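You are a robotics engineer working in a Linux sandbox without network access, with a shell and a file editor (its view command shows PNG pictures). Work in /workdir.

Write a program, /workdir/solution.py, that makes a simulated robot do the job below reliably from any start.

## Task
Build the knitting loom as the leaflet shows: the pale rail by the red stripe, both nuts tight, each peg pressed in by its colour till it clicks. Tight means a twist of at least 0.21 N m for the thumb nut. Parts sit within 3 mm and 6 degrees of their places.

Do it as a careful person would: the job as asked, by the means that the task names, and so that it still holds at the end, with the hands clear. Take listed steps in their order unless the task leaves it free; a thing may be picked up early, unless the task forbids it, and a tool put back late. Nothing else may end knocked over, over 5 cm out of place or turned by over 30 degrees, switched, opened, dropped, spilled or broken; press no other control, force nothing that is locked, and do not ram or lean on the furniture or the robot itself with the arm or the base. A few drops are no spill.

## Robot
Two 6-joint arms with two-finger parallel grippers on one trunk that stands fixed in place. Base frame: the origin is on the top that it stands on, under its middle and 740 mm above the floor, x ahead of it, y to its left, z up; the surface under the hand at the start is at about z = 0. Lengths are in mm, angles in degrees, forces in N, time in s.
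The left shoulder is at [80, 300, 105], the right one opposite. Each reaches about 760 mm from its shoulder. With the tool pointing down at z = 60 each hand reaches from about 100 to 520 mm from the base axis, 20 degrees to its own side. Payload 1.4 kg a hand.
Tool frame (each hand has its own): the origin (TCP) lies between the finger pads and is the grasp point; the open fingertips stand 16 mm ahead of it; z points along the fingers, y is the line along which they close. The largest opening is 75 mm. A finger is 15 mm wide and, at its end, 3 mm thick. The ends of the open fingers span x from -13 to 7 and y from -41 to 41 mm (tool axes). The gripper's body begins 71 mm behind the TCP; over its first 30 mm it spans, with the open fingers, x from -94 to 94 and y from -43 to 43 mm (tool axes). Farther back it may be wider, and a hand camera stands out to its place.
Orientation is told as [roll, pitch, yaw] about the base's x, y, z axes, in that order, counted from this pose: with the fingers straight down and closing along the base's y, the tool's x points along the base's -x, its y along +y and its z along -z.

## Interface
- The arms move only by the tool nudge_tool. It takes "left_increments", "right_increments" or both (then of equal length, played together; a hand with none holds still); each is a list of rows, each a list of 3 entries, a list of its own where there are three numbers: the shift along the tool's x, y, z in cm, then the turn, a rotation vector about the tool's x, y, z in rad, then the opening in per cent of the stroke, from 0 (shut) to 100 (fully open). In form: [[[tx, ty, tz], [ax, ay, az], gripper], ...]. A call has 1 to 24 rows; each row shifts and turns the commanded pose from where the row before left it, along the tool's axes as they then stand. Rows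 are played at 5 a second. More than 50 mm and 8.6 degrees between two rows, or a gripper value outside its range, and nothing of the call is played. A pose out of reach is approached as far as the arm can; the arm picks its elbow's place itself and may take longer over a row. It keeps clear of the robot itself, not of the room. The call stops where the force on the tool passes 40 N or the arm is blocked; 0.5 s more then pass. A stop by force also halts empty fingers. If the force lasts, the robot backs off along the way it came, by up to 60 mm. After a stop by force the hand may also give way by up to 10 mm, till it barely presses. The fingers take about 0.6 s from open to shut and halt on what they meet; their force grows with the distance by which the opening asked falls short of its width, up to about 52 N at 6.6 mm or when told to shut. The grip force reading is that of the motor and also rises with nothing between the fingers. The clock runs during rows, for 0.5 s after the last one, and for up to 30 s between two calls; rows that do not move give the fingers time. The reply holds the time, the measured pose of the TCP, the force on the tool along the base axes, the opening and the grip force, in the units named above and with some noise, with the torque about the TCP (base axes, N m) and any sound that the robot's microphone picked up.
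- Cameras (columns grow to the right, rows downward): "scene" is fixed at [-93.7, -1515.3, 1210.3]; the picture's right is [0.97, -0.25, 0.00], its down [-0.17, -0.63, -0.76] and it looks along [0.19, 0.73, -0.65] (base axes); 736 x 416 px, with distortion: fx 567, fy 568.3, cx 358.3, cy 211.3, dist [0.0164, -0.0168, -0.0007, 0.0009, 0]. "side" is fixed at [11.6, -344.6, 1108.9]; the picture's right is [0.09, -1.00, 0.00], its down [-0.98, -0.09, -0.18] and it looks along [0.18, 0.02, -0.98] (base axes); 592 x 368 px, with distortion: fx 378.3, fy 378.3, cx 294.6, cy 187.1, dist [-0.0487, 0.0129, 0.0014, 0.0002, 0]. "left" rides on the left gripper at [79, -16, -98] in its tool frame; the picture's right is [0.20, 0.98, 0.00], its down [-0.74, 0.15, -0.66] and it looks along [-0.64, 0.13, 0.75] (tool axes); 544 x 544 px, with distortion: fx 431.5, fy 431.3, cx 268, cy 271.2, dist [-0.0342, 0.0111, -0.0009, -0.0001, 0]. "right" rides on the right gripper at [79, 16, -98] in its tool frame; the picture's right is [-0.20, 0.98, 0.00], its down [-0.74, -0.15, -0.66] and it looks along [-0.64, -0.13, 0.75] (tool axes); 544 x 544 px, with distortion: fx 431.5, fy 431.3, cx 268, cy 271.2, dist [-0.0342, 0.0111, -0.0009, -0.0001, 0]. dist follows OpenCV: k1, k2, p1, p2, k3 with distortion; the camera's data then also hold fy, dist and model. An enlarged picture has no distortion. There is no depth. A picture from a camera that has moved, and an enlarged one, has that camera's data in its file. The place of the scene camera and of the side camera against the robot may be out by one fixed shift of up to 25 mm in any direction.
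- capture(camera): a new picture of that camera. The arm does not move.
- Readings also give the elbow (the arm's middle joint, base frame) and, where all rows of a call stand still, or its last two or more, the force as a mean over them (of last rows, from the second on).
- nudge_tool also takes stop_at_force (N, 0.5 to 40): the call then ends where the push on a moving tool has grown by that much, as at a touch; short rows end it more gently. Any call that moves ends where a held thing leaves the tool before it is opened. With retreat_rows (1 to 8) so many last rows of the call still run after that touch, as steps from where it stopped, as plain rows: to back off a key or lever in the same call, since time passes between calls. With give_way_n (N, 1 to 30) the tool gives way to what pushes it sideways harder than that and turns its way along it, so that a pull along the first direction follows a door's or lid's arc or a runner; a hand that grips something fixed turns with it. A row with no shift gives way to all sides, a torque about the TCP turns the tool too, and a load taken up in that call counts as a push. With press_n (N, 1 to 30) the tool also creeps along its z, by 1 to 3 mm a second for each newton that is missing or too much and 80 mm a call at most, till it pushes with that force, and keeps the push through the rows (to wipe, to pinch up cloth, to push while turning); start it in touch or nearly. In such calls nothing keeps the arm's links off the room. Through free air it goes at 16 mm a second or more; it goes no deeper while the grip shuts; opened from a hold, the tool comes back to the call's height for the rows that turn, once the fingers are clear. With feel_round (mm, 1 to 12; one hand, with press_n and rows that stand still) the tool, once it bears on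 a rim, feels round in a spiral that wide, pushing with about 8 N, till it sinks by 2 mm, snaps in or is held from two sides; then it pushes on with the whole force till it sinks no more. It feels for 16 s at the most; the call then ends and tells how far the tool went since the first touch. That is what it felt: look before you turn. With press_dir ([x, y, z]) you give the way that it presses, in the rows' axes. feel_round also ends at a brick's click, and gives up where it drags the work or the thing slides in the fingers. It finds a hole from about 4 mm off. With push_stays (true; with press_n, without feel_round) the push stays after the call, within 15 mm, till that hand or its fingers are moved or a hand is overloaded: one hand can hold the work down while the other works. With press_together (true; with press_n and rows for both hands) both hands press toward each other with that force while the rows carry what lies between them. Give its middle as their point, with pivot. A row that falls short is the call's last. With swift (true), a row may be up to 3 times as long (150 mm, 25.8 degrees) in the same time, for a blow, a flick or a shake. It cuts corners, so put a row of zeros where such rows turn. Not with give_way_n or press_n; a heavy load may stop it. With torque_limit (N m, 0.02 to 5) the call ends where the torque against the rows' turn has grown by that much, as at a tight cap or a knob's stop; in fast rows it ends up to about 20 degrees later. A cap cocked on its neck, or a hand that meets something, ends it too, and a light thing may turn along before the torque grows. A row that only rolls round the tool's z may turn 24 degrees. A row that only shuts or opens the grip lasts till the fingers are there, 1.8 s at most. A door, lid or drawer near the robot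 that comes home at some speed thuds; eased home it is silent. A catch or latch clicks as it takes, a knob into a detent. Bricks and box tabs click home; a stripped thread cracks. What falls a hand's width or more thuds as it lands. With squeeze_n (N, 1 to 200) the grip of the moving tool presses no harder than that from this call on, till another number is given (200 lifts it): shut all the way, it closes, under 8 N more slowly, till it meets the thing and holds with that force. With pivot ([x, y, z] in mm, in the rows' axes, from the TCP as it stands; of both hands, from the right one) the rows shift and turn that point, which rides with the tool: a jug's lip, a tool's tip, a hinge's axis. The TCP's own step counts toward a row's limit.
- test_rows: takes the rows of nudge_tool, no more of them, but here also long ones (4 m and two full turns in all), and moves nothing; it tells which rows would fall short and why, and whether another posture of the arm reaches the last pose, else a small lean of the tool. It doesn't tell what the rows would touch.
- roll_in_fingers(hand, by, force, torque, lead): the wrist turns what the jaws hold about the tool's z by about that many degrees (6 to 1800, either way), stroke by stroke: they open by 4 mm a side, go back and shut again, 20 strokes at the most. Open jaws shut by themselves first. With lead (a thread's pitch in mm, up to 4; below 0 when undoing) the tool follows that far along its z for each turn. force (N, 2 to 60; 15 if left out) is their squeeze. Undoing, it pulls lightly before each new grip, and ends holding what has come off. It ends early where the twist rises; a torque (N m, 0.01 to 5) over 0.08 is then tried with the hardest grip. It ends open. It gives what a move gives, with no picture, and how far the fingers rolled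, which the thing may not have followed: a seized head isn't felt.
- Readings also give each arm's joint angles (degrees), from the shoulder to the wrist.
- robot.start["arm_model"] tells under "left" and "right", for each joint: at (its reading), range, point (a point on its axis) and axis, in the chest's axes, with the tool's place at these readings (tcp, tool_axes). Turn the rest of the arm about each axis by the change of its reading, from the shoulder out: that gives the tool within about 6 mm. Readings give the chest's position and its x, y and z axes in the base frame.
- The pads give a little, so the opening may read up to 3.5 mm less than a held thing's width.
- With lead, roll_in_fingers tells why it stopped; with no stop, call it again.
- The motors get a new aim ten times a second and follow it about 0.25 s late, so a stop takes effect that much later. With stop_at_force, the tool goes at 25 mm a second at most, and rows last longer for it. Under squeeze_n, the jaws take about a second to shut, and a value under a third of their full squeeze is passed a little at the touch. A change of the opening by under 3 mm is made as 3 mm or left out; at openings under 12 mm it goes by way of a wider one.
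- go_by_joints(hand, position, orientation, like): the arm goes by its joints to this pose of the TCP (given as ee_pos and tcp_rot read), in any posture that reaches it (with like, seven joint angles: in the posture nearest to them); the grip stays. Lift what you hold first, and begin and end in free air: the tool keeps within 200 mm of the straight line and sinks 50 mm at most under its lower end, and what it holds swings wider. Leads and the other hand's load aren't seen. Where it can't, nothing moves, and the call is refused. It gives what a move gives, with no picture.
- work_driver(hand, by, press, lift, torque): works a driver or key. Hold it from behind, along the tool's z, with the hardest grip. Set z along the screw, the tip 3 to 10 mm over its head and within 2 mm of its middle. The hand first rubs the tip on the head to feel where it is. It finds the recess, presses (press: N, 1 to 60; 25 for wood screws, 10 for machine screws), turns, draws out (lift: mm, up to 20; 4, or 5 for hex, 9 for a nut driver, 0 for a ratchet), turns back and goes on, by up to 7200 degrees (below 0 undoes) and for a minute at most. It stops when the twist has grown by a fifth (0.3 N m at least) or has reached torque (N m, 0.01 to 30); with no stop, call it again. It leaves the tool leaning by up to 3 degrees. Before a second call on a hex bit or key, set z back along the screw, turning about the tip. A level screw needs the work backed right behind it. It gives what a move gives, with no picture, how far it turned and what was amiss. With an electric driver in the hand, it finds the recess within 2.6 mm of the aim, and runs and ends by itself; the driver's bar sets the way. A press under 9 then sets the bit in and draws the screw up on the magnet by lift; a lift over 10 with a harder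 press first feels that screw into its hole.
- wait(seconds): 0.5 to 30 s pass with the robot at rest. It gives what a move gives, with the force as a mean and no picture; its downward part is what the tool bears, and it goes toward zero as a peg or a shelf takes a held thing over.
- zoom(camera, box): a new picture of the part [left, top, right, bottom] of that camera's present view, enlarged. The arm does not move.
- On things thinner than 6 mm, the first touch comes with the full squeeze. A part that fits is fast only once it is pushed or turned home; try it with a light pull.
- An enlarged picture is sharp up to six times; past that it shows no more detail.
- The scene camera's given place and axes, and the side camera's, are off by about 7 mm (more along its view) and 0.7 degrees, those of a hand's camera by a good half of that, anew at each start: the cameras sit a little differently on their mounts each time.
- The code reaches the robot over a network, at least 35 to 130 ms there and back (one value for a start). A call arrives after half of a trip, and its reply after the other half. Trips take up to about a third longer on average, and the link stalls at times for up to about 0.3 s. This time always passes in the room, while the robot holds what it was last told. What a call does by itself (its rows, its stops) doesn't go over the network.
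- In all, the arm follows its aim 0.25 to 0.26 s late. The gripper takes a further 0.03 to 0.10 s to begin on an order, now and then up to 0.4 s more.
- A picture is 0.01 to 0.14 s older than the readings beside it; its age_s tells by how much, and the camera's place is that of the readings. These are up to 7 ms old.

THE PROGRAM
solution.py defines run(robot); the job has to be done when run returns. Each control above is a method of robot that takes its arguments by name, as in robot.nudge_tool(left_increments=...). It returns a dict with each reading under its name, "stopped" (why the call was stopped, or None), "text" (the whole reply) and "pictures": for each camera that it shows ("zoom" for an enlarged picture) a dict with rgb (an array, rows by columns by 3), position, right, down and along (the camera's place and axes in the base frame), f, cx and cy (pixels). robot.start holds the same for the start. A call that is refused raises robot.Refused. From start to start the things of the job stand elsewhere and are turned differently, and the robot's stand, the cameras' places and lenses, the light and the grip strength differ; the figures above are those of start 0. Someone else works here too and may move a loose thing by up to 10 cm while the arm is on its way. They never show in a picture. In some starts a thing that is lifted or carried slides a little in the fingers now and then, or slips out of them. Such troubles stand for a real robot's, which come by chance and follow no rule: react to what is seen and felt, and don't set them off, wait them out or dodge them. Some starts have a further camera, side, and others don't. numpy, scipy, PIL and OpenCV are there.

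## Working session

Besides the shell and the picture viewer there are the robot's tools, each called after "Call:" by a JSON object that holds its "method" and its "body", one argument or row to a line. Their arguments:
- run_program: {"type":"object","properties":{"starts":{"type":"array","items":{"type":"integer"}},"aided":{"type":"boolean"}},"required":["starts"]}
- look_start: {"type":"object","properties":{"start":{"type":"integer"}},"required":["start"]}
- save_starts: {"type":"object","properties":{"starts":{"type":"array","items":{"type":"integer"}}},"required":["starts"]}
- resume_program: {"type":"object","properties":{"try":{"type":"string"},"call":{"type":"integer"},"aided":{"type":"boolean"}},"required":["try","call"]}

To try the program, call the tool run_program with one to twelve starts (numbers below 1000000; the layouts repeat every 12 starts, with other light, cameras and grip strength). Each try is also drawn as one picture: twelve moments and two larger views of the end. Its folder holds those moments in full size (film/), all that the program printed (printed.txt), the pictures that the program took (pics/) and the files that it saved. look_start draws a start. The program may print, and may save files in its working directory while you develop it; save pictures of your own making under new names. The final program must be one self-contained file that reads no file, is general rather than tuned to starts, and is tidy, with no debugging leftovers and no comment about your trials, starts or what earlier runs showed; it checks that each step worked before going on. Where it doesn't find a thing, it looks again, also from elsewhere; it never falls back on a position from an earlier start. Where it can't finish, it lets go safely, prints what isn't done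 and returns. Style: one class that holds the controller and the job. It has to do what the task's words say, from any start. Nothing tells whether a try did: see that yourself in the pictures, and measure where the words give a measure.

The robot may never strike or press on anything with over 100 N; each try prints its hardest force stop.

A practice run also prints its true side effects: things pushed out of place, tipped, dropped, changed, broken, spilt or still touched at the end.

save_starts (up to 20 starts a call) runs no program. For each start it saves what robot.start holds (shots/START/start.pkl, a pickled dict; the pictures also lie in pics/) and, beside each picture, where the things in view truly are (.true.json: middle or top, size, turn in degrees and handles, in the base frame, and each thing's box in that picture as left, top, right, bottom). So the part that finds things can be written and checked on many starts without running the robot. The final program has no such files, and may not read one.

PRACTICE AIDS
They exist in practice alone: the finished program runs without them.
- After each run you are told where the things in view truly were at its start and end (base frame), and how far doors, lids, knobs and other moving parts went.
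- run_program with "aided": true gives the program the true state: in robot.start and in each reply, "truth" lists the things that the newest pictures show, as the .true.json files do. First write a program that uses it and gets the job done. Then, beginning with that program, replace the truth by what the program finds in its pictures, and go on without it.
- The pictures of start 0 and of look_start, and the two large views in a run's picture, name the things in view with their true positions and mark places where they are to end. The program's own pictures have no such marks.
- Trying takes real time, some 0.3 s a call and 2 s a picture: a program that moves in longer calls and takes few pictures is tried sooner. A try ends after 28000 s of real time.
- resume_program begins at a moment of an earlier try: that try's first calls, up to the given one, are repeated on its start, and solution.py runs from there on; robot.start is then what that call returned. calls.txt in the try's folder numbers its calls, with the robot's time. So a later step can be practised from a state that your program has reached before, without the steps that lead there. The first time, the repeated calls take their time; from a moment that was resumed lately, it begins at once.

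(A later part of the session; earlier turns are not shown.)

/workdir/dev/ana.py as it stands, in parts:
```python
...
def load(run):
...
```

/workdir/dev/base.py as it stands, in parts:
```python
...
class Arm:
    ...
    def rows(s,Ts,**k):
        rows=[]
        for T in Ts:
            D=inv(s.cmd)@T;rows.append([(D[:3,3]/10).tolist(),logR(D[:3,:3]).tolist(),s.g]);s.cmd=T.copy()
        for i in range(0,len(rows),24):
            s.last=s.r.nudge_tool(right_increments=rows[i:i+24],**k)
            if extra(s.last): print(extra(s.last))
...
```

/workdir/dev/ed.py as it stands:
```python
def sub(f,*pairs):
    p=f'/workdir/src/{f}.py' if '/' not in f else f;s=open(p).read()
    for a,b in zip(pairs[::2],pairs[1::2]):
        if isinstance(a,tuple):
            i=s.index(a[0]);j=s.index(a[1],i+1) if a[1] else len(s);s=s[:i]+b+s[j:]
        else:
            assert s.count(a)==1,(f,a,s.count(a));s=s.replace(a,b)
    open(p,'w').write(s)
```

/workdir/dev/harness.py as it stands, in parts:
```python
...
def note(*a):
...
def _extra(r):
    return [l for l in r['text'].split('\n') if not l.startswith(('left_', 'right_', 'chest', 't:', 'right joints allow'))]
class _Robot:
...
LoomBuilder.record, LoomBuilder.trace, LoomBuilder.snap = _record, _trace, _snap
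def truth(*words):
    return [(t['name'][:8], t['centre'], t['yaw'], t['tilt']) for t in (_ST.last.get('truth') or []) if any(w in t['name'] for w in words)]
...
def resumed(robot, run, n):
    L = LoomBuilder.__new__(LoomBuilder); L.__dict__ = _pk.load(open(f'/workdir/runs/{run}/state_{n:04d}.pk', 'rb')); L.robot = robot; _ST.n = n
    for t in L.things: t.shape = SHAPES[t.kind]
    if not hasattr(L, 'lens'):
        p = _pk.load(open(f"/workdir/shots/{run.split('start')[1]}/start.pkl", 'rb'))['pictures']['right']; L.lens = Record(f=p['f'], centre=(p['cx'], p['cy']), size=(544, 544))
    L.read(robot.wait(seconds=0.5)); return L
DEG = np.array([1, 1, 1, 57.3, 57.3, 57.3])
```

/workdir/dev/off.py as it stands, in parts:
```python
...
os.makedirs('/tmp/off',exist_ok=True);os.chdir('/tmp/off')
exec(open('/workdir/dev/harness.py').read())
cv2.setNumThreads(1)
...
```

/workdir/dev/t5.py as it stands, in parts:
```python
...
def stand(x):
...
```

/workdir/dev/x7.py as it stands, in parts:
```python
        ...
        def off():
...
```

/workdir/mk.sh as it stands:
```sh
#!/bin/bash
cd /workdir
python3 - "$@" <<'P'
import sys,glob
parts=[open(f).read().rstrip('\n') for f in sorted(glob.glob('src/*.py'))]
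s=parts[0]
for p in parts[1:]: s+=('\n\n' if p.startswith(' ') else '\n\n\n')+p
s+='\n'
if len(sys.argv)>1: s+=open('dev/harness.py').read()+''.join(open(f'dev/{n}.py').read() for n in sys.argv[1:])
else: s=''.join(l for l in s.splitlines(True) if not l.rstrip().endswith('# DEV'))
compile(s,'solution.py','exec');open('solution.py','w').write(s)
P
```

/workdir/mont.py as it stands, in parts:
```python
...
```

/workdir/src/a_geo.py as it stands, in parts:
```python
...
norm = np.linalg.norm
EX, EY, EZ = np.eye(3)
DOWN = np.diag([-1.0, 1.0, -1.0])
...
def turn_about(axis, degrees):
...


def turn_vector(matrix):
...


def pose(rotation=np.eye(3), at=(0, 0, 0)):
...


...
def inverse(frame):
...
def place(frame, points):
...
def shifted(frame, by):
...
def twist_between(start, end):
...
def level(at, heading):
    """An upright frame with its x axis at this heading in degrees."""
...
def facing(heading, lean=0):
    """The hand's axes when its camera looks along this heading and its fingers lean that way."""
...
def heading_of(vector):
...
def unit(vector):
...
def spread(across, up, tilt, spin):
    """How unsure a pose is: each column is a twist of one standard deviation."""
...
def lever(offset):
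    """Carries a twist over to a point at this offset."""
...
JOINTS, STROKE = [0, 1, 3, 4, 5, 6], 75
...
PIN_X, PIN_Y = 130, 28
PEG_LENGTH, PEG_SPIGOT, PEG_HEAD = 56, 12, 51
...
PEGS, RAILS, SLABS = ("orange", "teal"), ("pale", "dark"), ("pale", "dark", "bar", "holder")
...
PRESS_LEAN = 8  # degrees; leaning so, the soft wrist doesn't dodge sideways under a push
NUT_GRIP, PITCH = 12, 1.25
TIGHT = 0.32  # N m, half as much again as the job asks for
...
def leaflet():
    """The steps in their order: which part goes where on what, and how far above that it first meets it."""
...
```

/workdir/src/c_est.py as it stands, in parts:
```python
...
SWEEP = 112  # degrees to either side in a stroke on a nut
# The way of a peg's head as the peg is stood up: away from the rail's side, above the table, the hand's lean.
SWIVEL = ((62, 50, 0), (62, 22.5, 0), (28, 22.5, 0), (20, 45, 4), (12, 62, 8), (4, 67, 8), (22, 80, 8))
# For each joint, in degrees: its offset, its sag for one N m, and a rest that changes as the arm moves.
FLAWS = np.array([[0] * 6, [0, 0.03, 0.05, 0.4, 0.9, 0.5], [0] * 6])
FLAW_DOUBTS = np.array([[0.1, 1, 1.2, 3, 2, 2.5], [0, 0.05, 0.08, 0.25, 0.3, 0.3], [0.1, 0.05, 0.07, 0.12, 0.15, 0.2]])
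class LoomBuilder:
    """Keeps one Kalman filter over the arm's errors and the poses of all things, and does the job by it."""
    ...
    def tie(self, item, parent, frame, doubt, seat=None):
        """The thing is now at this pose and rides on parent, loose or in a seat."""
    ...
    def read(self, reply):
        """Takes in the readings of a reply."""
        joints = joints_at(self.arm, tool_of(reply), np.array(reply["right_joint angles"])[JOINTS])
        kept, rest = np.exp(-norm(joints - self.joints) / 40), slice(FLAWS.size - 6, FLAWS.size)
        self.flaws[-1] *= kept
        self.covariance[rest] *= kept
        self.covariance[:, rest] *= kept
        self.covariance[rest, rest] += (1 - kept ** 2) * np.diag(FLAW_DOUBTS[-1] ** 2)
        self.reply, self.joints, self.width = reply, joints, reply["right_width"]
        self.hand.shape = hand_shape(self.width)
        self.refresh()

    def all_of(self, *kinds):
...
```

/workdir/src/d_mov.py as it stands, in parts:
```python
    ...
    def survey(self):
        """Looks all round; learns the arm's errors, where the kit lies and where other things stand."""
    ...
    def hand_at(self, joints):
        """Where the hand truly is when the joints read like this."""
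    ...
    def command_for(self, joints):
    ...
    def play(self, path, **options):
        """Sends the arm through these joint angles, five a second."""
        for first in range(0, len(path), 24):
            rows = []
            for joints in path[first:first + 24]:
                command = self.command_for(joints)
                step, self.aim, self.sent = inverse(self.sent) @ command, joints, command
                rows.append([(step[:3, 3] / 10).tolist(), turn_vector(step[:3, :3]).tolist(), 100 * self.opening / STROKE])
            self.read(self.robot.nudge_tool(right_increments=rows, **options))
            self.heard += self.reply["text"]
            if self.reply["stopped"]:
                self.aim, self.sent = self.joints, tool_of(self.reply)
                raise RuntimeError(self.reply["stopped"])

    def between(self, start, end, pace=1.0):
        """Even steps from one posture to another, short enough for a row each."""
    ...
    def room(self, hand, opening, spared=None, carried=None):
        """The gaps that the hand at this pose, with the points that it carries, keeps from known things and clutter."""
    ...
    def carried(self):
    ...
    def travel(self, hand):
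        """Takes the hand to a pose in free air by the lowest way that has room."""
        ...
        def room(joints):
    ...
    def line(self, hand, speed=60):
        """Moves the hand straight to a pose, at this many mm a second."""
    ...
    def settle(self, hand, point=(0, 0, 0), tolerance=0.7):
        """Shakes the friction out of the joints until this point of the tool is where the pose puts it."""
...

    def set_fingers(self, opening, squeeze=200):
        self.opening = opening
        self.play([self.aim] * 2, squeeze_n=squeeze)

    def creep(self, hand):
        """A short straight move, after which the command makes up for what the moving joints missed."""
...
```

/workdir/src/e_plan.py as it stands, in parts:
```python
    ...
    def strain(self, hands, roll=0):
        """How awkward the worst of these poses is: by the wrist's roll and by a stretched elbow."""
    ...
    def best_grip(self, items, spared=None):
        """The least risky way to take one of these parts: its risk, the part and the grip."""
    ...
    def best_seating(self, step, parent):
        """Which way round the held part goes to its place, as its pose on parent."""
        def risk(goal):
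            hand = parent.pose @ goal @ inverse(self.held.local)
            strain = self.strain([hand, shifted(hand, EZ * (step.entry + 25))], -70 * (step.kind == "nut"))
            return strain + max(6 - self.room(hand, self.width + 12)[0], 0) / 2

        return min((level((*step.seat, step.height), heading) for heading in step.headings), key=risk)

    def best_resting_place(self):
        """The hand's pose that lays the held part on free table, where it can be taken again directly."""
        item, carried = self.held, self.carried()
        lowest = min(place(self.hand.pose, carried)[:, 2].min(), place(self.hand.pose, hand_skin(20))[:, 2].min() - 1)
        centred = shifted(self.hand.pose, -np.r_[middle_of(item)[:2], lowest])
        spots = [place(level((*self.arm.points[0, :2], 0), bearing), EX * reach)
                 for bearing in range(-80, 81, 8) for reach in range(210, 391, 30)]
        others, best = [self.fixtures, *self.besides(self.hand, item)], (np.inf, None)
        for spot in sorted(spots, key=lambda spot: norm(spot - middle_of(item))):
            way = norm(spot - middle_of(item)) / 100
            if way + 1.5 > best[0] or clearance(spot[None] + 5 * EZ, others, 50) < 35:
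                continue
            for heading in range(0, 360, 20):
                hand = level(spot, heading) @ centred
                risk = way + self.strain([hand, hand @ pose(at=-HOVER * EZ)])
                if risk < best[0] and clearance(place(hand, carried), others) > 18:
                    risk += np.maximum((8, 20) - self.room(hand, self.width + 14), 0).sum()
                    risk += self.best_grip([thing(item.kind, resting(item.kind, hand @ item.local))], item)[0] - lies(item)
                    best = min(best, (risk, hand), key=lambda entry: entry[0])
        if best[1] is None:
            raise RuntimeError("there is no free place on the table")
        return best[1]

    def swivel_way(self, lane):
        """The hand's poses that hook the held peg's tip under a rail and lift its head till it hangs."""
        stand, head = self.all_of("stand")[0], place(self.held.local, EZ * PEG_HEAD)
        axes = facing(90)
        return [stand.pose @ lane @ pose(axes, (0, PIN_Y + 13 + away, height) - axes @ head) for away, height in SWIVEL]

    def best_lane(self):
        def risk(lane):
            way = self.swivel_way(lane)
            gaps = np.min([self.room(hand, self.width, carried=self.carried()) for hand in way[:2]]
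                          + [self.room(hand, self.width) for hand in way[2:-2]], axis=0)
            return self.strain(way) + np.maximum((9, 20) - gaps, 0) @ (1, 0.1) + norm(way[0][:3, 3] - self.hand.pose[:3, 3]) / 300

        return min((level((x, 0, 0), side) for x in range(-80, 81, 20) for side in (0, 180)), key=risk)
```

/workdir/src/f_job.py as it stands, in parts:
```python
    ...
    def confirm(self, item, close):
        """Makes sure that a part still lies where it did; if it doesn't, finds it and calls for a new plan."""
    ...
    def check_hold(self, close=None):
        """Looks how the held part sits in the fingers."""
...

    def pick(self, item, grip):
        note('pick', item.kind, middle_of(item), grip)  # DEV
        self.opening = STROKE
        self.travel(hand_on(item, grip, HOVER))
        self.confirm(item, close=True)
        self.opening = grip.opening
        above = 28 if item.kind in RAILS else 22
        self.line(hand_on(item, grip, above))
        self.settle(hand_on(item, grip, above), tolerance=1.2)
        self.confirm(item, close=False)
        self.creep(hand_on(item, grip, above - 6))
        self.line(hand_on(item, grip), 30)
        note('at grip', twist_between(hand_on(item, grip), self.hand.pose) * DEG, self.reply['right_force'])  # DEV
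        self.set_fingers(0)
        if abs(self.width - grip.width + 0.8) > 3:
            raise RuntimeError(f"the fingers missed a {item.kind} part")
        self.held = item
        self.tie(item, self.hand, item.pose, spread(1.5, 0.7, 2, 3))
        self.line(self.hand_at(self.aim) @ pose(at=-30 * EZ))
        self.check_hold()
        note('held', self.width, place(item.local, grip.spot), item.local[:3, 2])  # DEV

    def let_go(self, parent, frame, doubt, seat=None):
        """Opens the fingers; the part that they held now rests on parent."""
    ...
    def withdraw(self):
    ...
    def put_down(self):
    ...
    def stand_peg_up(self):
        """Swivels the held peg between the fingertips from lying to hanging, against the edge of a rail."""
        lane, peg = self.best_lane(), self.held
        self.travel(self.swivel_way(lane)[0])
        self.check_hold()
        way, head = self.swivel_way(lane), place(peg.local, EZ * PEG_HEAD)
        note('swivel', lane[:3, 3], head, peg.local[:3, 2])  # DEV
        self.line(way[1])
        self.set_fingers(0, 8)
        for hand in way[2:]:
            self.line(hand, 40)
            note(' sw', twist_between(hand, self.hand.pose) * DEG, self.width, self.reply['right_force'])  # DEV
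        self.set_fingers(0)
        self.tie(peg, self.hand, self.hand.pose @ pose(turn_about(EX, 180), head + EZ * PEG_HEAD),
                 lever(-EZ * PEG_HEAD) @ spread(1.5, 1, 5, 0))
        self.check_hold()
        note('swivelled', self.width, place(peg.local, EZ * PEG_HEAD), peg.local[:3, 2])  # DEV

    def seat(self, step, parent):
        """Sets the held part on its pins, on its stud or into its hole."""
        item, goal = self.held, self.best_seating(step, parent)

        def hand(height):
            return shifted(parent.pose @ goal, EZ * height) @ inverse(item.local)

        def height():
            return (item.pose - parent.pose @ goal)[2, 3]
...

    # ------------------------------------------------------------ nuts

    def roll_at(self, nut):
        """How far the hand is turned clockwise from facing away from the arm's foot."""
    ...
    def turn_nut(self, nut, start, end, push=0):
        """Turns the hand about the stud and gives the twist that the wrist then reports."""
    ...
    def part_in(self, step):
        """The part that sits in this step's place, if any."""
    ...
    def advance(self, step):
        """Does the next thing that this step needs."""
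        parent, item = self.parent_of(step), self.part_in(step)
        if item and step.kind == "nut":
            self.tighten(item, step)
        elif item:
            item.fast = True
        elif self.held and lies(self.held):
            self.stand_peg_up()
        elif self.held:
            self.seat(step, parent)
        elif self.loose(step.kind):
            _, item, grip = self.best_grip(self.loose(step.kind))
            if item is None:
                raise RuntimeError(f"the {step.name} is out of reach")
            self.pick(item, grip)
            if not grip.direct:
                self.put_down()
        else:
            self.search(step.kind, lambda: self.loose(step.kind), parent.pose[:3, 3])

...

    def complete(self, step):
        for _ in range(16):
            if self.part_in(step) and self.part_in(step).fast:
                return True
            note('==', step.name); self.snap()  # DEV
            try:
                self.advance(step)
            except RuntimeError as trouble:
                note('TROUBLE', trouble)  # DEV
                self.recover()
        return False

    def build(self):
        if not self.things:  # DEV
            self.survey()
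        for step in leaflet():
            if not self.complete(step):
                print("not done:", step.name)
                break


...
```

```bash
cd /workdir && cp -r src /tmp/src_019 && python3 - <<'P'
import sys;sys.path.insert(0,'dev')
from ed import sub
sub('c_est',('SWIVEL = (','\n# For each joint'),'SWIVEL = ((62, 50, 0), (62, 22.5, 0), (31, 22.5, 0), (31, 45, 3), (22, 59, 6), (12, 65, 8), (4, 67, 8), (22, 80, 8))')
sub('e_plan',('        axes = facing(90)\n','\n    def best_lane'),'''        return [stand.pose @ lane @ pose(facing(90, lean), (0, PIN_Y + 13 + away, height)) @ pose(at=-head)
                for away, height, lean in SWIVEL]
''',
('            gaps = np.min([self.room(hand, self.width, carried','\n        return min((level((x, 0, 0), side)'),'''            gaps = np.min([self.room(hand, self.width, carried=self.carried()) for hand in way[:2]]
                          + [self.room(hand, self.width) for hand in way[2:-3]], axis=0)
            return (self.strain(way) + np.maximum((9, 20) - gaps, 0) @ (1, 0.1)
                    + max(2 - self.room(way[-2], self.width)[0], 0) + norm((way[0] - self.hand.pose)[:3, 3]) / 300)
''')
sub('d_mov',('            rows = []\n','            self.heard +='),'''            rows, sent = [], self.sent
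            for joints in path[first:first + 24]:
                command = self.command_for(joints)
                step, sent = inverse(sent) @ command, command
                rows.append([(step[:3, 3] / 10).tolist(), turn_vector(step[:3, :3]).tolist(), 100 * self.opening / STROKE])
            self.read(self.robot.nudge_tool(right_increments=rows, **options))
            self.aim, self.sent = joints, sent
''',
'    def set_fingers(','''    def relax(self):
        """Takes the command back to where the arm is, so that it presses on nothing."""
        self.lead = np.zeros(6)
        self.play(self.between(self.aim, self.joints, 0.5))

    def set_fingers(''')
sub('c_est','''        self.reply, self.joints, self.width = reply, joints, reply["right_width"]
''','''        self.reply, self.joints, self.width, self.push = reply, joints, reply["right_width"], reply["right_force"][2]
''')
sub('f_job','    def pick(self, item, grip):\n','    def grasp(self, item, grip):\n',
'''        self.line(self.hand_at(self.aim) @ pose(at=-30 * EZ))
        self.check_hold()
''','''
    def pick(self, item, grip):
        self.grasp(item, grip)
        self.line(self.hand_at(self.aim) @ pose(at=-30 * EZ))
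        self.check_hold()
''',
('        self.tie(peg, self.hand, self.hand.pose @ pose(turn_about(EX, 180)','        self.check_hold()\n        note(\'swivelled'),
'''        self.tie(peg, self.hand, pose(at=place(self.hand.pose, head) - EZ * PEG_HEAD),
                 lever(-EZ * PEG_HEAD) @ spread(1.5, 1, 5, 0))
''',
('    def seat(self','    # ------------------------------------------------------------ nuts'),'''    def hand_over(self, goal, height):
        """The hand's pose that holds its part this far above the goal."""
        return shifted(goal.parent.pose @ goal.local, EZ * height) @ inverse(self.held.local)

    def height_over(self, goal):
        return (self.held.pose - goal.parent.pose @ goal.local)[2, 3]

    def thread_on(self, step, goal):
        """Lowers the held part from close above its pins or its hole, and tells whether they took."""
        self.check_hold(close=self.held.pose[:3, 3])
        self.settle(self.hand_over(goal, step.entry + 7), self.held.local[:3, 3], 0.9)
        for above in (4, 1.2):
            self.creep(self.hand_over(goal, step.entry + above))
        free = self.push
        for depth in (2.2, 4.5):
            if self.push < free + 5:
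                self.line(self.hand_over(goal, step.entry - depth), 15)
                note('in', step.kind, self.off(goal), self.push - free)  # DEV
        return self.height_over(goal) < step.entry - 2

    def press_home(self, goal):
        """Pushes the held peg down with its head kept over the hole, and tells whether it snapped in."""
        self.heard, aside = "", np.zeros(3)
        for height in np.arange(self.height_over(goal) - 2, -16, -1.5):
            astray = place(self.held.pose - goal.parent.pose @ goal.local, EZ * PEG_HEAD) * (1, 1, 0)
            aside -= np.clip(0.7 * astray, -2, 2)
            self.line(shifted(self.hand_over(goal, height), aside), 20)
            note('  press', height, self.off(goal), aside @ self.hand.pose[:3, :3], self.push)  # DEV
            if "snap" in self.heard or self.push > PRESS_LIMIT:
                break
        self.relax()
        return self.heard.rfind("snap") > self.heard.rfind("pop")

    def seat(self, step, parent):
        """Sets the held part on its pins, on its stud or into its hole."""
        item, goal = self.held, self.best_seating(step, parent)
        self.travel(self.hand_over(goal, step.entry + 22))
        self.confirm(self.all_of("stand")[0], close=False)
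        if not item.seen:
            self.check_hold()
        for _ in range(6):
            self.line(self.hand_over(goal, step.entry + 8), 40)
            self.settle(self.hand_over(goal, step.entry + 8), item.local[:3, 3], 2)
            self.check_hold()
            if self.thread_on(step, goal) or step.kind == "nut":
                break
        else:
            raise RuntimeError(f"the {step.name} doesn't go into its place")
        if step.kind == "nut":
            self.turn_nut(item, self.roll_at(item), SWEEP, 1)
            self.leave(step, goal)
        else:
            self.push_down(step, goal)

    def leave(self, step, goal):
        frame = shifted(goal.parent.pose @ goal.local, EZ * max(self.height_over(goal), 0))
        self.let_go(goal.parent, frame, spread(0.4, 1.2, 0.5 + (step.kind in PEGS), 0.3), step.seat)

    def push_down(self, step, goal):
        """Pushes the held part all the way into its place, lets go and looks whether it sits there."""
        item, snapped = self.held, True
        if step.kind in PEGS:
            snapped = self.press_home(goal)
        else:
            self.line(self.hand_over(goal, -1.5), 25)
            note('down', self.off(goal), self.push)  # DEV
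            self.relax()
        self.leave(step, goal)
        self.withdraw()
        item.fast = snapped and self.sits(item, step)
        note('left', step.kind, item.fast, item.seen, twist_between(goal.local, item.local) * DEG)  # DEV

    def sits(self, item, step):
        """Whether the last view showed the part upright in its place."""
        return bool(item.seen) and norm(item.local[:3, 3] - (*step.seat, step.height)) < 2 and item.local[2, 2] > 0.997

    def push_again(self, item, step):
        """Takes a new grip on a part that is in its place but not home."""
        parent = item.parent
        goal = Record(parent=parent, local=level((*step.seat, step.height), heading_of(item.local[:3, 0])))
        self.grasp(item, self.best_grip([item], item)[2])
        self.check_hold()
        self.push_down(step, goal)

''',
'''            item.fast = True
''','''            self.push_again(item, step)
''',
'except RuntimeError as trouble','except (RuntimeError, self.robot.Refused) as trouble',
'''        if not self.things:  # DEV
            self.survey()
''','''        self.survey()
''')
sub('e_plan',('        """Which way round the held part goes','\n    def best_resting_place'),'''        """Which way round the held part goes to its place."""
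        def risk(goal):
            hands = [self.hand_over(goal, height) for height in (0, step.entry + 25)]
            return self.strain(hands, -70 * (step.kind == "nut")) + max(6 - self.room(hands[0], self.width + 12)[0], 0) / 2

        return min((Record(parent=parent, local=level((*step.seat, step.height), heading))
                    for heading in step.headings), key=risk)
''')
sub('a_geo','NUT_GRIP, PITCH','PRESS_LIMIT = 31  # N\nNUT_GRIP, PITCH')
sub('/workdir/dev/harness.py','def truth(','''def _off(self, goal):
    G = goal.parent.pose @ goal.local; A = unit(self.hand.pose[:2, :2].T); d = (self.held.pose - G)[:3, 3]
    return np.r_[A @ d[:2], d[2], 57.3 * A @ (self.held.pose - G)[:2, 2]]
LoomBuilder.off = _off
def truth(''',"'right joints allow'","'right joints allow', 'stops so far'")
P
./mk.sh full; grep -h "in \[" runs/018_start*/notes.txt | head -8; python3 - <<'P'
import pickle
log=pickle.load(open('/workdir/runs/018_start7/log.pkl','rb'))
print([r['text'] for n,k,r in log if 'heard' in r['text']][0][-700:])
P
```

```text
[70 t113] in [-0.29 -0.13 24.44  0.15  0.05 -0.11] [0.6, 0.4, 1.5]
[97 t154] in [-0.17  0.21 24.76 -0.04  0.12  0.12] [0.5, 0.6, 0.2]
[123 t189] in [ 0.1  -0.93 19.36 -0.12  0.01 -0.02] [0.9, 0.5, 1.3]
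[168 t248] in [-0.02  0.87 19.55  0.03 -0.2   0.09] [1.2, -0.5, 1.4]
[196 t288] in [-0.62  0.48  8.89  0.08 -0.08 -0.12] [-0.3, 1.1, 1.6]
[326 t481] in [ 0.4   0.31  7.57  0.06  0.04 -0.2 ] [-0.7, 0.3, 0.5]
[436 t656] in [0.09 0.58 7.75 0.09 0.   0.03] [1.7, 1.4, 4.7]
[469 t703] in [ 0.23  0.27  6.   -0.04 -0.   -0.13] [3.0, 2.6, 5.8]
0.3]
left_tcp_rot: [-0.4, -0.4, 0.4]
left_force: [0.6, -0.4, -0.8]
left_torque: [0.0, 0.0, -0.04]
left_width: 75.1
left_gripper_force: 0.0
left_joint angles: [0.2, 24.8, 0.0, 72.9, 81.8, 89.6, 0.7]
left_elbow: [191.0, 299.2, 345.1]
right_ee_pos: [294.9, -342.0, 74.9]
right_tcp_rot: [-4.4, 13.6, -15.6]
right_force: [-1.6, -1.5, 20.5]
right_torque: [0.07, -0.29, -0.08]
right_width: 12.4
right_gripper_force: 17.3
right_joint angles: [-9.3, 16.4, 0.0, 101.4, 76.2, 92.9, 6.2]
right_elbow: [153.0, -314.8, 358.1]
right joints allow a turn about the tool's z of: [110.0, -130.0]
chest position: [0.1, 0.1, 105.0]
chest axes: [[1.0, 0.0, 0.0002], [0.0, 1.0, -0.0002], [-0.0002, 0.0002, 1.0]]
heard: snap
```

```bash
cd /workdir && cat > res.sh <<'E'
#!/bin/bash
# res.sh RUN CALL [number of steps]
cat > /workdir/dev/res.py <<P
def main(robot):
    L = resumed(robot, '$1', $2); L.survey = lambda: None
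    steps = list(leaflet())[:${3:-16}]; globals()['leaflet'] = lambda: iter(steps)
    L.build()
P
/workdir/mk.sh res
E
chmod +x res.sh; ./res.sh 018_start3 402 10; ls runs | tail -8; head -5 runs/018_start3/calls.txt
```

```text
017_start6
018_start0
018_start3
018_start7
019_start0
019_start3
019_start5
019_start7
1 2.7 s nudge_tool
2 2.8 s capture
3 6.1 s nudge_tool
4 6.1 s capture
5 8.2 s nudge_tool
```

Call:
{"method": "resume_program", "body": {
  "try": "018_start3",
  "call": 402,
  "aided": true
}}

```text
start 3: the program ran to its end; ended at 593 s after 1 calls; force stops 0; side effects: none; picture: runs/020_start3/film.png
truly, at the start (base frame, mm): knitting loom stand middle [265.0, -253.0, 41.0], turned -89.0 degrees; pale rail middle [379.0, -322.0, 11.0], turned -92.0 degrees; dark rail middle [468.0, -142.0, 11.0], turned -95.0 degrees; clamp bar middle [401.0, -12.0, 7.0], turned 176.0 degrees; clamp bar middle [140.0, -76.0, 7.0], turned 57.0 degrees; orange loom peg middle [165.0, -389.0, 7.0], turned 78.0 degrees; teal loom peg middle [288.0, -508.0, 34.0], turned 90.0 degrees; orange loom peg middle [70.0, -432.0, 7.0], turned -34.0 degrees; teal loom peg middle [385.0, -538.0, 7.0], turned 30.0 degrees; orange loom peg middle [133.0, -735.0, 7.0], turned -95.0 degrees; teal loom peg middle [152.0, -530.0, 7.0], turned 131.0 degrees; orange loom peg middle [288.0, -466.0, 34.0], turned 90.0 degrees; teal loom peg middle [431.0, -602.0, 7.0], turned 127.0 degrees; orange loom peg middle [288.0, -550.0, 34.0], turned 90.0 degrees; teal loom peg middle [243.0, -592.0, 34.0], turned 90.0 degrees; thumb nut middle [244.0, 74.0, 8.0], turned 126.0 degrees
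truly, at the end (base frame, mm): knitting loom stand middle [266.0, -252.0, 41.0], turned -89.0 degrees; pale rail middle [237.0, -253.0, 45.0], turned 91.0 degrees; dark rail middle [293.0, -252.0, 45.0], turned -89.0 degrees; clamp bar middle [267.0, -382.0, 63.0], turned 91.0 degrees; clamp bar middle [263.0, -123.0, 63.0], turned -89.0 degrees; orange loom peg middle [165.0, -389.0, 7.0], turned 78.0 degrees; teal loom peg middle [288.0, -508.0, 34.0], turned 90.0 degrees; orange loom peg middle [70.0, -432.0, 7.0], turned -34.0 degrees; teal loom peg middle [385.0, -538.0, 7.0], turned 30.0 degrees; orange loom peg middle [133.0, -735.0, 7.0], turned -95.0 degrees; teal loom peg middle [152.0, -530.0, 7.0], turned 131.0 degrees; orange loom peg middle [288.0, -466.0, 34.0], turned 90.0 degrees; teal loom peg middle [431.0, -602.0, 7.0], turned 127.0 degrees; orange loom peg middle [288.0, -550.0, 34.0], turned 90.0 degrees; teal loom peg middle [243.0, -592.0, 34.0], turned 90.0 degrees; thumb nut middle [267.0, -382.0, 77.0], turned 73.0 degrees
        ~~~~^^^^^^^^^^^^^^^
  File "solution.py", line 1551, in main
    L.build()
    ~~~~~~~^^
  File "solution.py", line 1484, in build
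    if not self.complete(step):
           ~~~~~~~~~~~~~^^^^^^
  File "solution.py", line 1473, in complete
    note('==', step.name); self.snap()  # DEV
                           ~~~~~~~~~^^
  File "solution.py", line 1528, in _snap
    _pk.dump({k: v for k, v in self.__dict__.items() if k not in ('robot', 'shot', 'reply')}, open(f'state_{_ST.n:04d}.pk', 'wb'))
    ~~~~~~~~^^^^^^^^^^^^^^^^^^^^^^^^^^^^^^^^^^^^^^^^^^^^^^^^^^^^^^^^^^^^^^^^^^^^^^^^^^^^^^^^^^^^^^^^^^^^^^^^^^^^^^^^^^^^^^^^^^^^^^
AttributeError: Can't get local object 'main.<locals>.<lambda>'
```

```bash
cd /workdir && sed -i 's/L.survey = lambda: None/LoomBuilder.survey = lambda s: None/' res.sh && ./res.sh 018_start3 402 11
```

```text
(no output)
```

Call:
{"method": "resume_program", "body": {
  "try": "018_start3",
  "call": 402,
  "aided": true
}}

```text
start 3: the program ran to its end; ended at 708 s after 117 calls; force stops 0; side effects: kb peg2 is still touched; picture: runs/021_start3/film.png
truly, at the start (base frame, mm): knitting loom stand middle [265.0, -253.0, 41.0], turned -89.0 degrees; pale rail middle [379.0, -322.0, 11.0], turned -92.0 degrees; dark rail middle [468.0, -142.0, 11.0], turned -95.0 degrees; clamp bar middle [401.0, -12.0, 7.0], turned 176.0 degrees; clamp bar middle [140.0, -76.0, 7.0], turned 57.0 degrees; orange loom peg middle [165.0, -389.0, 7.0], turned 78.0 degrees; teal loom peg middle [288.0, -508.0, 34.0], turned 90.0 degrees; orange loom peg middle [70.0, -432.0, 7.0], turned -34.0 degrees; teal loom peg middle [385.0, -538.0, 7.0], turned 30.0 degrees; orange loom peg middle [133.0, -735.0, 7.0], turned -95.0 degrees; teal loom peg middle [152.0, -530.0, 7.0], turned 131.0 degrees; orange loom peg middle [288.0, -466.0, 34.0], turned 90.0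 degrees; teal loom peg middle [431.0, -602.0, 7.0], turned 127.0 degrees; orange loom peg middle [288.0, -550.0, 34.0], turned 90.0 degrees; teal loom peg middle [243.0, -592.0, 34.0], turned 90.0 degrees; thumb nut middle [244.0, 74.0, 8.0], turned 126.0 degrees
truly, at the end (base frame, mm): knitting loom stand middle [266.0, -252.0, 41.0], turned -89.0 degrees; pale rail middle [237.0, -253.0, 45.0], turned 91.0 degrees; dark rail middle [293.0, -252.0, 45.0], turned -89.0 degrees; clamp bar middle [267.0, -382.0, 63.0], turned 91.0 degrees; clamp bar middle [263.0, -123.0, 63.0], turned -89.0 degrees; orange loom peg middle [165.0, -389.0, 7.0], turned 78.0 degrees; teal loom peg middle [221.0, -254.0, 135.0], turned 165.0 degrees; orange loom peg middle [70.0, -432.0, 7.0], turned -34.0 degrees; teal loom peg middle [385.0, -538.0, 7.0], turned 30.0 degrees; orange loom peg middle [133.0, -735.0, 7.0], turned -95.0 degrees; teal loom peg middle [152.0, -530.0, 7.0], turned 131.0 degrees; orange loom peg middle [288.0, -466.0, 34.0], turned 90.0 degrees; teal loom peg middle [431.0, -602.0, 7.0], turned 127.0 degrees; orange loom peg middle [288.0, -550.0, 34.0], turned 90.0 degrees; teal loom peg middle [243.0, -592.0, 34.0], turned 90.0 degrees; thumb nut middle [267.0, -382.0, 77.0], turned 73.0 degrees
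not done: peg 1 of the dark rail
```

```bash
cd /workdir; grep -v -E "surprise|==" runs/021_start3/notes.txt | cut -c1-125 | head -120
```

```text
[403 t592] pick teal [ 295.7  -501.19   34.2 ] namespace(spot=array([ 0.,  0., 51.]), heading=300, width=16, lean=8, opening=
[411 t603] at grip [-0.31 -0.45  0.46 -0.1  -0.06  0.18] [0.1, 0.2, 1.5]
[414 t606] held 14.6 [ 1.   -0.17  9.93] [-0.15  0.02 -0.99]
[420 t613] TROUBLE a stand part was not where it had been
[427 t620] TROUBLE a stand part was not where it had been
[434 t627] TROUBLE a stand part was not where it had been
[441 t634] TROUBLE a stand part was not where it had been
[448 t640] TROUBLE a stand part was not where it had been
[455 t647] TROUBLE a stand part was not where it had been
[462 t654] TROUBLE a stand part was not where it had been
[469 t660] TROUBLE a stand part was not where it had been
[476 t667] TROUBLE a stand part was not where it had been
[483 t674] TROUBLE a stand part was not where it had been
[490 t680] TROUBLE a stand part was not where it had been
[497 t687] TROUBLE a stand part was not where it had been
[504 t693] TROUBLE a stand part was not where it had been
[511 t700] TROUBLE a stand part was not where it had been
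[518 t706] TROUBLE a stand part was not where it had been
[519 t708] cpu 21.11
```

```bash
cd /workdir && python3 mont.py v/a.png 2 544 runs/021_start3/ov_0416* runs/021_start3/ov_0420*
```

```text
(no output)
```

View /workdir/v/a.png

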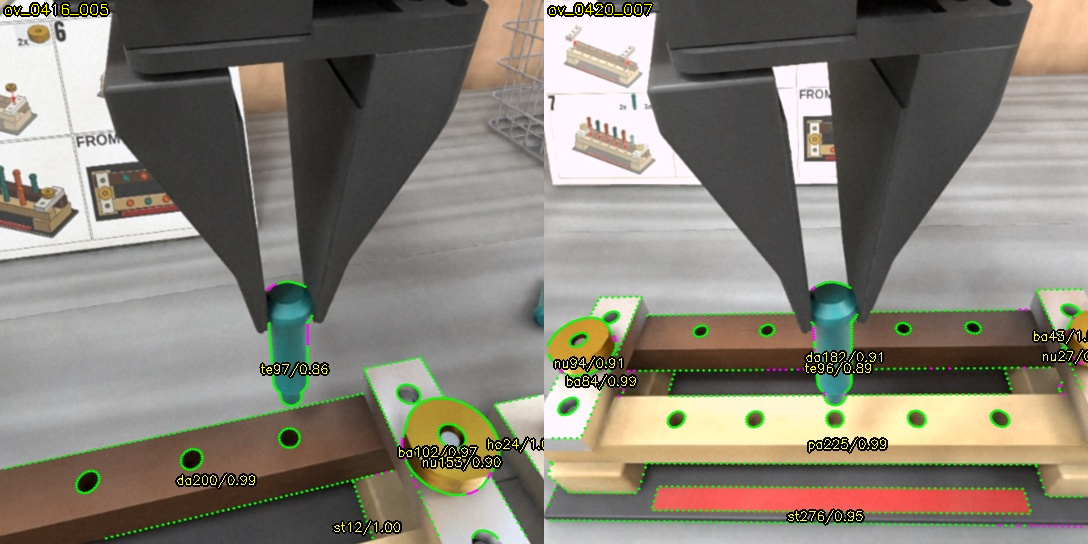

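```bash
cd /workdir && python3 - <<'P'
import sys;sys.path.insert(0,'dev')
from ed import sub
sub('c_est','''            item.missed += item.seen is False
''','''            item.missed += item.seen is False
        for item in self.things:
            if item.seen and item.seat and item.parent.seen is None:
                item.parent.seen = True
''')
P
./res.sh 018_start3 402 11
```

```text
(no output)
```

Call:
{"method": "resume_program", "body": {
  "try": "018_start3",
  "call": 402,
  "aided": true
}}

```text
start 3: the program ran to its end; ended at 804 s after 182 calls; force stops 0; side effects: none; picture: runs/022_start3/film.png
truly, at the start (base frame, mm): knitting loom stand middle [265.0, -253.0, 41.0], turned -89.0 degrees; pale rail middle [379.0, -322.0, 11.0], turned -92.0 degrees; dark rail middle [468.0, -142.0, 11.0], turned -95.0 degrees; clamp bar middle [401.0, -12.0, 7.0], turned 176.0 degrees; clamp bar middle [140.0, -76.0, 7.0], turned 57.0 degrees; orange loom peg middle [165.0, -389.0, 7.0], turned 78.0 degrees; teal loom peg middle [288.0, -508.0, 34.0], turned 90.0 degrees; orange loom peg middle [70.0, -432.0, 7.0], turned -34.0 degrees; teal loom peg middle [385.0, -538.0, 7.0], turned 30.0 degrees; orange loom peg middle [133.0, -735.0, 7.0], turned -95.0 degrees; teal loom peg middle [152.0, -530.0, 7.0], turned 131.0 degrees; orange loom peg middle [288.0, -466.0, 34.0], turned 90.0 degrees; teal loom peg middle [431.0, -602.0, 7.0], turned 127.0 degrees; orange loom peg middle [288.0, -550.0, 34.0], turned 90.0 degrees; teal loom peg middle [243.0, -592.0, 34.0], turned 90.0 degrees; thumb nut middle [244.0, 74.0, 8.0], turned 126.0 degrees
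truly, at the end (base frame, mm): knitting loom stand middle [266.0, -252.0, 41.0], turned -89.0 degrees; pale rail middle [237.0, -253.0, 45.0], turned 91.0 degrees; dark rail middle [293.0, -252.0, 45.0], turned -89.0 degrees; clamp bar middle [267.0, -382.0, 63.0], turned 91.0 degrees; clamp bar middle [263.0, -123.0, 63.0], turned -89.0 degrees; orange loom peg middle [165.0, -389.0, 7.0], turned 78.0 degrees; teal loom peg middle [294.0, -332.0, 72.0], turned 153.0 degrees; orange loom peg middle [70.0, -432.0, 7.0], turned -34.0 degrees; teal loom peg middle [385.0, -538.0, 7.0], turned 30.0 degrees; orange loom peg middle [133.0, -735.0, 7.0], turned -95.0 degrees; teal loom peg middle [291.0, -172.0, 72.0], turned -147.0 degrees; orange loom peg middle [294.0, -292.0, 73.0], turned 151.0 degrees; teal loom peg middle [431.0, -602.0, 7.0], turned 127.0 degrees; orange loom peg middle [292.0, -212.0, 73.0], turned 171.0 degrees; teal loom peg middle [293.0, -252.0, 72.0], turned -169.0 degrees; thumb nut middle [267.0, -382.0, 77.0], turned 73.0 degrees
```

```bash
cd /workdir; grep -v -E "surprise|==" runs/022_start3/notes.txt | cut -c1-115 | head -120
```

```text
[403 t592] pick teal [ 295.7  -501.19   34.2 ] namespace(spot=array([ 0.,  0., 51.]), heading=300, width=16, lean=8
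[411 t603] at grip [-1.03  0.41  0.28  0.01  0.22  0.16] [0.1, -0.3, 1.3]
[414 t606] held 14.6 [-0.33 -0.17  9.98] [-0.14 -0.01 -0.99]
[424 t620] in teal [ 0.17 -0.41  8.82 -0.16 -0.04] 2.7
[425 t621] in teal [ 0.15 -0.72  7.32 -0.16 -0.04] 3.1
[426 t621]   press 5.32 [-0.1  -0.41  5.04 -0.06 -0.04] [-0.    0.53  0.  ] 8.7
[427 t622]   press 3.82 [-0.13  0.32  4.87  0.13 -0.05] [ 0.1   0.85 -0.02] 11.2
[428 t623]   press 2.32 [-0.05  0.12  3.87  0.14 -0.05] [ 0.11  0.65 -0.02] 13.5
[429 t624]   press 0.82 [0.04 0.03 2.97 0.23 0.05] [ 0.06  0.6  -0.01] 16.2
[430 t624]   press -0.68 [-0.1   0.32  0.87  0.14 -0.05] [-0.11  0.54  0.02] 11.8
[431 t625] !! nudge_tool ['heard: snap']
[431 t625]   press -2.18 [-0.   -0.6  -0.45  0.14  0.04] [-0.12  0.35  0.02] 12.0
[435 t628] left teal True True [-0.13 -0.19  0.32 -0.63  0.09  0.  ]
[435 t628] pick orange [ 295.07 -459.18   34.35] namespace(spot=array([ 0.,  0., 51.]), heading=300, width=16, lean
[444 t642] at grip [-1.68 -0.25  0.51 -0.09  0.02  0.14] [-0.3, 1.2, 2.4]
[447 t644] held 14.6 [-0.65 -0.4   9.21] [-0.14 -0.03 -0.99]
[459 t663] in orange [ 0.06 -0.52  9.13 -0.07 -0.04] 1.9
[460 t664] in orange [-0.08 -0.74  7.34 -0.07 -0.14] 3.0
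[461 t665]   press 5.34 [-0.18  0.7   5.76  0.02 -0.14] [ 0.1   0.61 -0.03] 4.8
[462 t666]   press 3.84 [-0.01 -0.22  4.89  0.22 -0.15] [ 0.21  0.2  -0.04] 9.3
[463 t666]   press 2.34 [-0.22  0.19  3.97  0.12 -0.14] [ 0.08  0.45 -0.02] 10.2
[464 t667]   press 0.84 [-0.22  0.49  3.09  0.22 -0.15] [ 0.15  0.41 -0.03] 13.5
[465 t668]   press -0.66 [-0.36 -0.13  1.09  0.22 -0.15] [ 0.17  0.15 -0.03] 10.1
[466 t669] !! nudge_tool ['heard: snap']
[466 t669]   press -2.16 [ 0.03  0.59 -0.11  0.22 -0.15] [ 0.28  0.34 -0.05] 9.8
[470 t672] left orange True True [-0.03 -0.13  0.9  -0.4   0.05  0.  ]
[470 t672] pick teal [ 251.85 -585.74   34.38] namespace(spot=array([ 0.,  0., 51.]), heading=280, width=16, lean=8
[478 t683] at grip [-0.51  0.67 -0.16  0.14  0.01 -0.06] [0.0, 1.3, 1.4]
[481 t685] held 14.6 [-1.25 -0.31  8.89] [-0.14  0.01 -0.99]
[491 t701] in teal [-0.2  -0.29  9.44 -0.11 -0.03] 1.9
[492 t702] in teal [ 0.21 -0.34  7.34 -0.1  -0.03] 2.9
[493 t702]   press 5.34 [ 0.19 -0.03  5.64 -0.1  -0.03] [-0.09  0.26  0.02] 9.1
[494 t703]   press 3.84 [ 0.12 -0.16  4.94 -0.1  -0.03] [-0.15  0.29  0.03] 10.5
[495 t704]   press 2.34 [ 0.07 -0.03  4.35 -0.   -0.03] [-0.17  0.42  0.03] 12.1
[496 t705]   press 0.84 [ 0.33  0.11  3.57  0.1  -0.03] [-0.21  0.46  0.04] 14.3
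[497 t706]   press -0.66 [ 0.08  0.12  1.57  0.1  -0.03] [-0.5   0.41  0.08] 13.3
[498 t706] !! nudge_tool ['heard: snap']
[498 t706]   press -2.16 [ 0.03  0.21 -0.33  0.1  -0.03] [-0.62  0.34  0.1 ] 12.1
[502 t709] left teal True True [ 0.03 -0.18  0.28 -0.55 -0.25 -0.  ]
[502 t709] pick orange [ 296.57 -543.42   34.06] namespace(spot=array([ 0.,  0., 51.]), heading=300, width=16, lean
[511 t722] at grip [-0.19  0.24  0.89 -0.06  0.02  0.03] [0.4, -0.3, 2.0]
[514 t725] held 14.6 [-0.15 -0.06 10.24] [-0.15  0.01 -0.99]
[524 t739] in orange [-0.24  0.06 11.25  0.1   0.  ] 1.1
[525 t740] in orange [-0.62  0.12  8.55  0.1   0.  ] 4.0
[526 t741]   press 6.55 [-0.14 -0.08  6.96  0.2   0.  ] [ 0.37 -0.09 -0.06] 5.9
[527 t742]   press 5.05 [-0.27 -0.02  6.56  0.2   0.  ] [ 0.34 -0.04 -0.05] 5.5
[528 t742]   press 3.55 [-0.28 -0.03  5.56  0.2   0.  ] [ 0.4  -0.02 -0.06] 8.3
[529 t743]   press 2.05 [-0.27 -0.09  4.58  0.3   0.  ] [ 0.48 -0.01 -0.08] 11.3
[530 t744]   press 0.55 [-0.34  0.1   4.07  0.3   0.  ] [ 0.48  0.05 -0.07] 12.3
[531 t745]   press -0.95 [-0.04  0.15  3.09  0.39  0.  ] [ 0.53 -0.02 -0.08] 14.4
[532 t745]   press -2.45 [-0.16  0.14  1.4   0.49 -0.  ] [ 0.31 -0.12 -0.05] 13.8
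[533 t746] !! nudge_tool ['heard: snap']
[533 t746]   press -3.95 [-0.08  0.13 -0.42  0.39  0.  ] [ 0.12 -0.22 -0.02] 13.5
[537 t749] left orange True True [ 0.15 -0.19  0.62 -0.68 -0.33 -0.  ]
[537 t749] pick teal [ 160.61 -525.52    6.98] namespace(spot=array([ 0.,  0., 51.]), heading=0, width=16, lean=0, 
[546 t763] at grip [-0.65  0.16  1.21  0.07 -0.08 -0.03] [-0.6, 0.0, 1.4]
[549 t765] held 14.6 [ 0.12 -0.06 10.53] [-1.    0.01 -0.05]
[551 t771] swivel [80.  0.  0.] [ 0.13 -0.04 10.41] [-1.    0.01 -0.05]
[554 t775]  sw [-0.79 -0.09 -0.14 -0.01  0.31  0.61] 15.1 [4.0, 0.5, -1.2]
[555 t776]  sw [-0.57 -1.58  0.5  -0.07  0.25  0.4 ] 15.1 [0.5, 0.2, -1.7]
[556 t777]  sw [ 1.08 -1.08  0.12 -0.12 -0.23  0.58] 15.1 [4.2, -0.5, 0.0]
[557 t778]  sw [ 2.54 -1.06  0.42 -0.19 -0.53  0.55] 15.1 [5.0, 0.6, 1.1]
[558 t779]  sw [ 4.11 -0.97  0.21 -0.17 -1.14  0.65] 15.1 [4.3, 0.9, 0.9]
[559 t780]  sw [ 0.35 -0.11  0.4   0.08  0.11  0.46] 15.1 [-4.1, 0.5, -2.2]
[561 t781] swivelled 14.6 [-0.15 -0.23 10.93] [-0.22  0.   -0.98]
[571 t794] in teal [-0.07  0.2  10.    0.1  -0.07] 0.9
[572 t795] in teal [-0.3   0.41  8.69  0.2   0.12] 3.9
[573 t796]   press 6.69 [-0.37 -0.06  7.81  0.3   0.12] [ 0.08 -0.36 -0.02] 6.2
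[574 t796]   press 5.19 [-0.41 -0.2   6.81  0.3   0.12] [ 0.15 -0.39 -0.04] 5.4
[575 t797]   press 3.69 [-0.43 -0.59  5.72  0.3   0.12] [ 0.25 -0.33 -0.06] 7.5
[576 t798]   press 2.19 [-0.41 -0.01  4.73  0.4   0.12] [ 0.35  0.01 -0.08] 9.0
[577 t799]   press 0.69 [-0.35 -0.07  3.87  0.6   0.11] [ 0.39 -0.05 -0.09] 12.1
[578 t800]   press -0.81 [-0.42 -0.36  2.97  0.6   0.12] [ 0.27 -0.07 -0.06] 14.0
[579 t800]   press -2.31 [-0.31 -0.17  1.37  0.6   0.11] [ 0.19  0.11 -0.04] 11.7
[580 t801] !! nudge_tool ['heard: snap']
[580 t801]   press -3.81 [-0.42  0.27 -0.75  0.6   0.21] [ 0.04  0.16 -0.01] 11.0
[584 t804] left teal True True [-0.   -0.23  0.23 -0.85 -0.1   0.  ]
[584 t804] cpu 23.87
```

```bash
cd /workdir && python3 - <<'P'
import sys;sys.path.insert(0,'dev')
from ed import sub
sub('c_est','(4, 67, 8)','(1, 67, 8)')
sub('f_job',('    def complete(self','\n\ndef run'),'''    def done(self, step):
        return bool(self.part_in(step) and self.part_in(step).fast)

    def persist(self, action, achieved, tries=24):
        """Repeats an action until its aim is achieved, and recovers from whatever goes wrong on the way."""
        troubled = False
        for _ in range(tries):
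            if achieved() and not troubled:
                break
            note('=='); self.snap()  # DEV
            try:
                (self.recover if troubled else action)()
                troubled = False
            except (RuntimeError, self.robot.Refused) as trouble:
                note('TROUBLE', trouble)  # DEV
                troubled, self.trouble = True, trouble
        return achieved()

    def retire(self):
        """Lays down what the hand still holds and takes it clear of the work."""
        if self.held:
            self.put_down()
        self.travel(self.home)

    def build(self):
        self.persist(self.survey, lambda: self.things, 4)
        for step in leaflet():
            note('STEP', step.name)  # DEV
            if not self.persist(lambda: self.advance(step), lambda: self.done(step)):
                break
        self.persist(self.retire, lambda: not self.held and norm((self.hand.pose - self.home)[:3, 3]) < 20, 6)
        undone = [step.name for step in leaflet() if not self.done(step)]
        print(f"Not done: {', '.join(undone)}. The last trouble: {self.trouble}." if undone else "The loom is built.")
''')
sub('c_est','''        self.lead = np.zeros(6)
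''','''        self.lead, self.home, self.trouble = np.zeros(6), shifted(tool, 50 * EZ), None
''')
sub('/workdir/dev/harness.py',"    L.read(robot.wait","    L.__dict__.setdefault('home', pose(DOWN, (400, -300, 180))); L.trouble = None\n    L.read(robot.wait","not in ('robot', 'shot', 'reply')","not in ('robot', 'shot', 'reply', 'trouble')")
P
./mk.sh full
```

```text
(no output)
```

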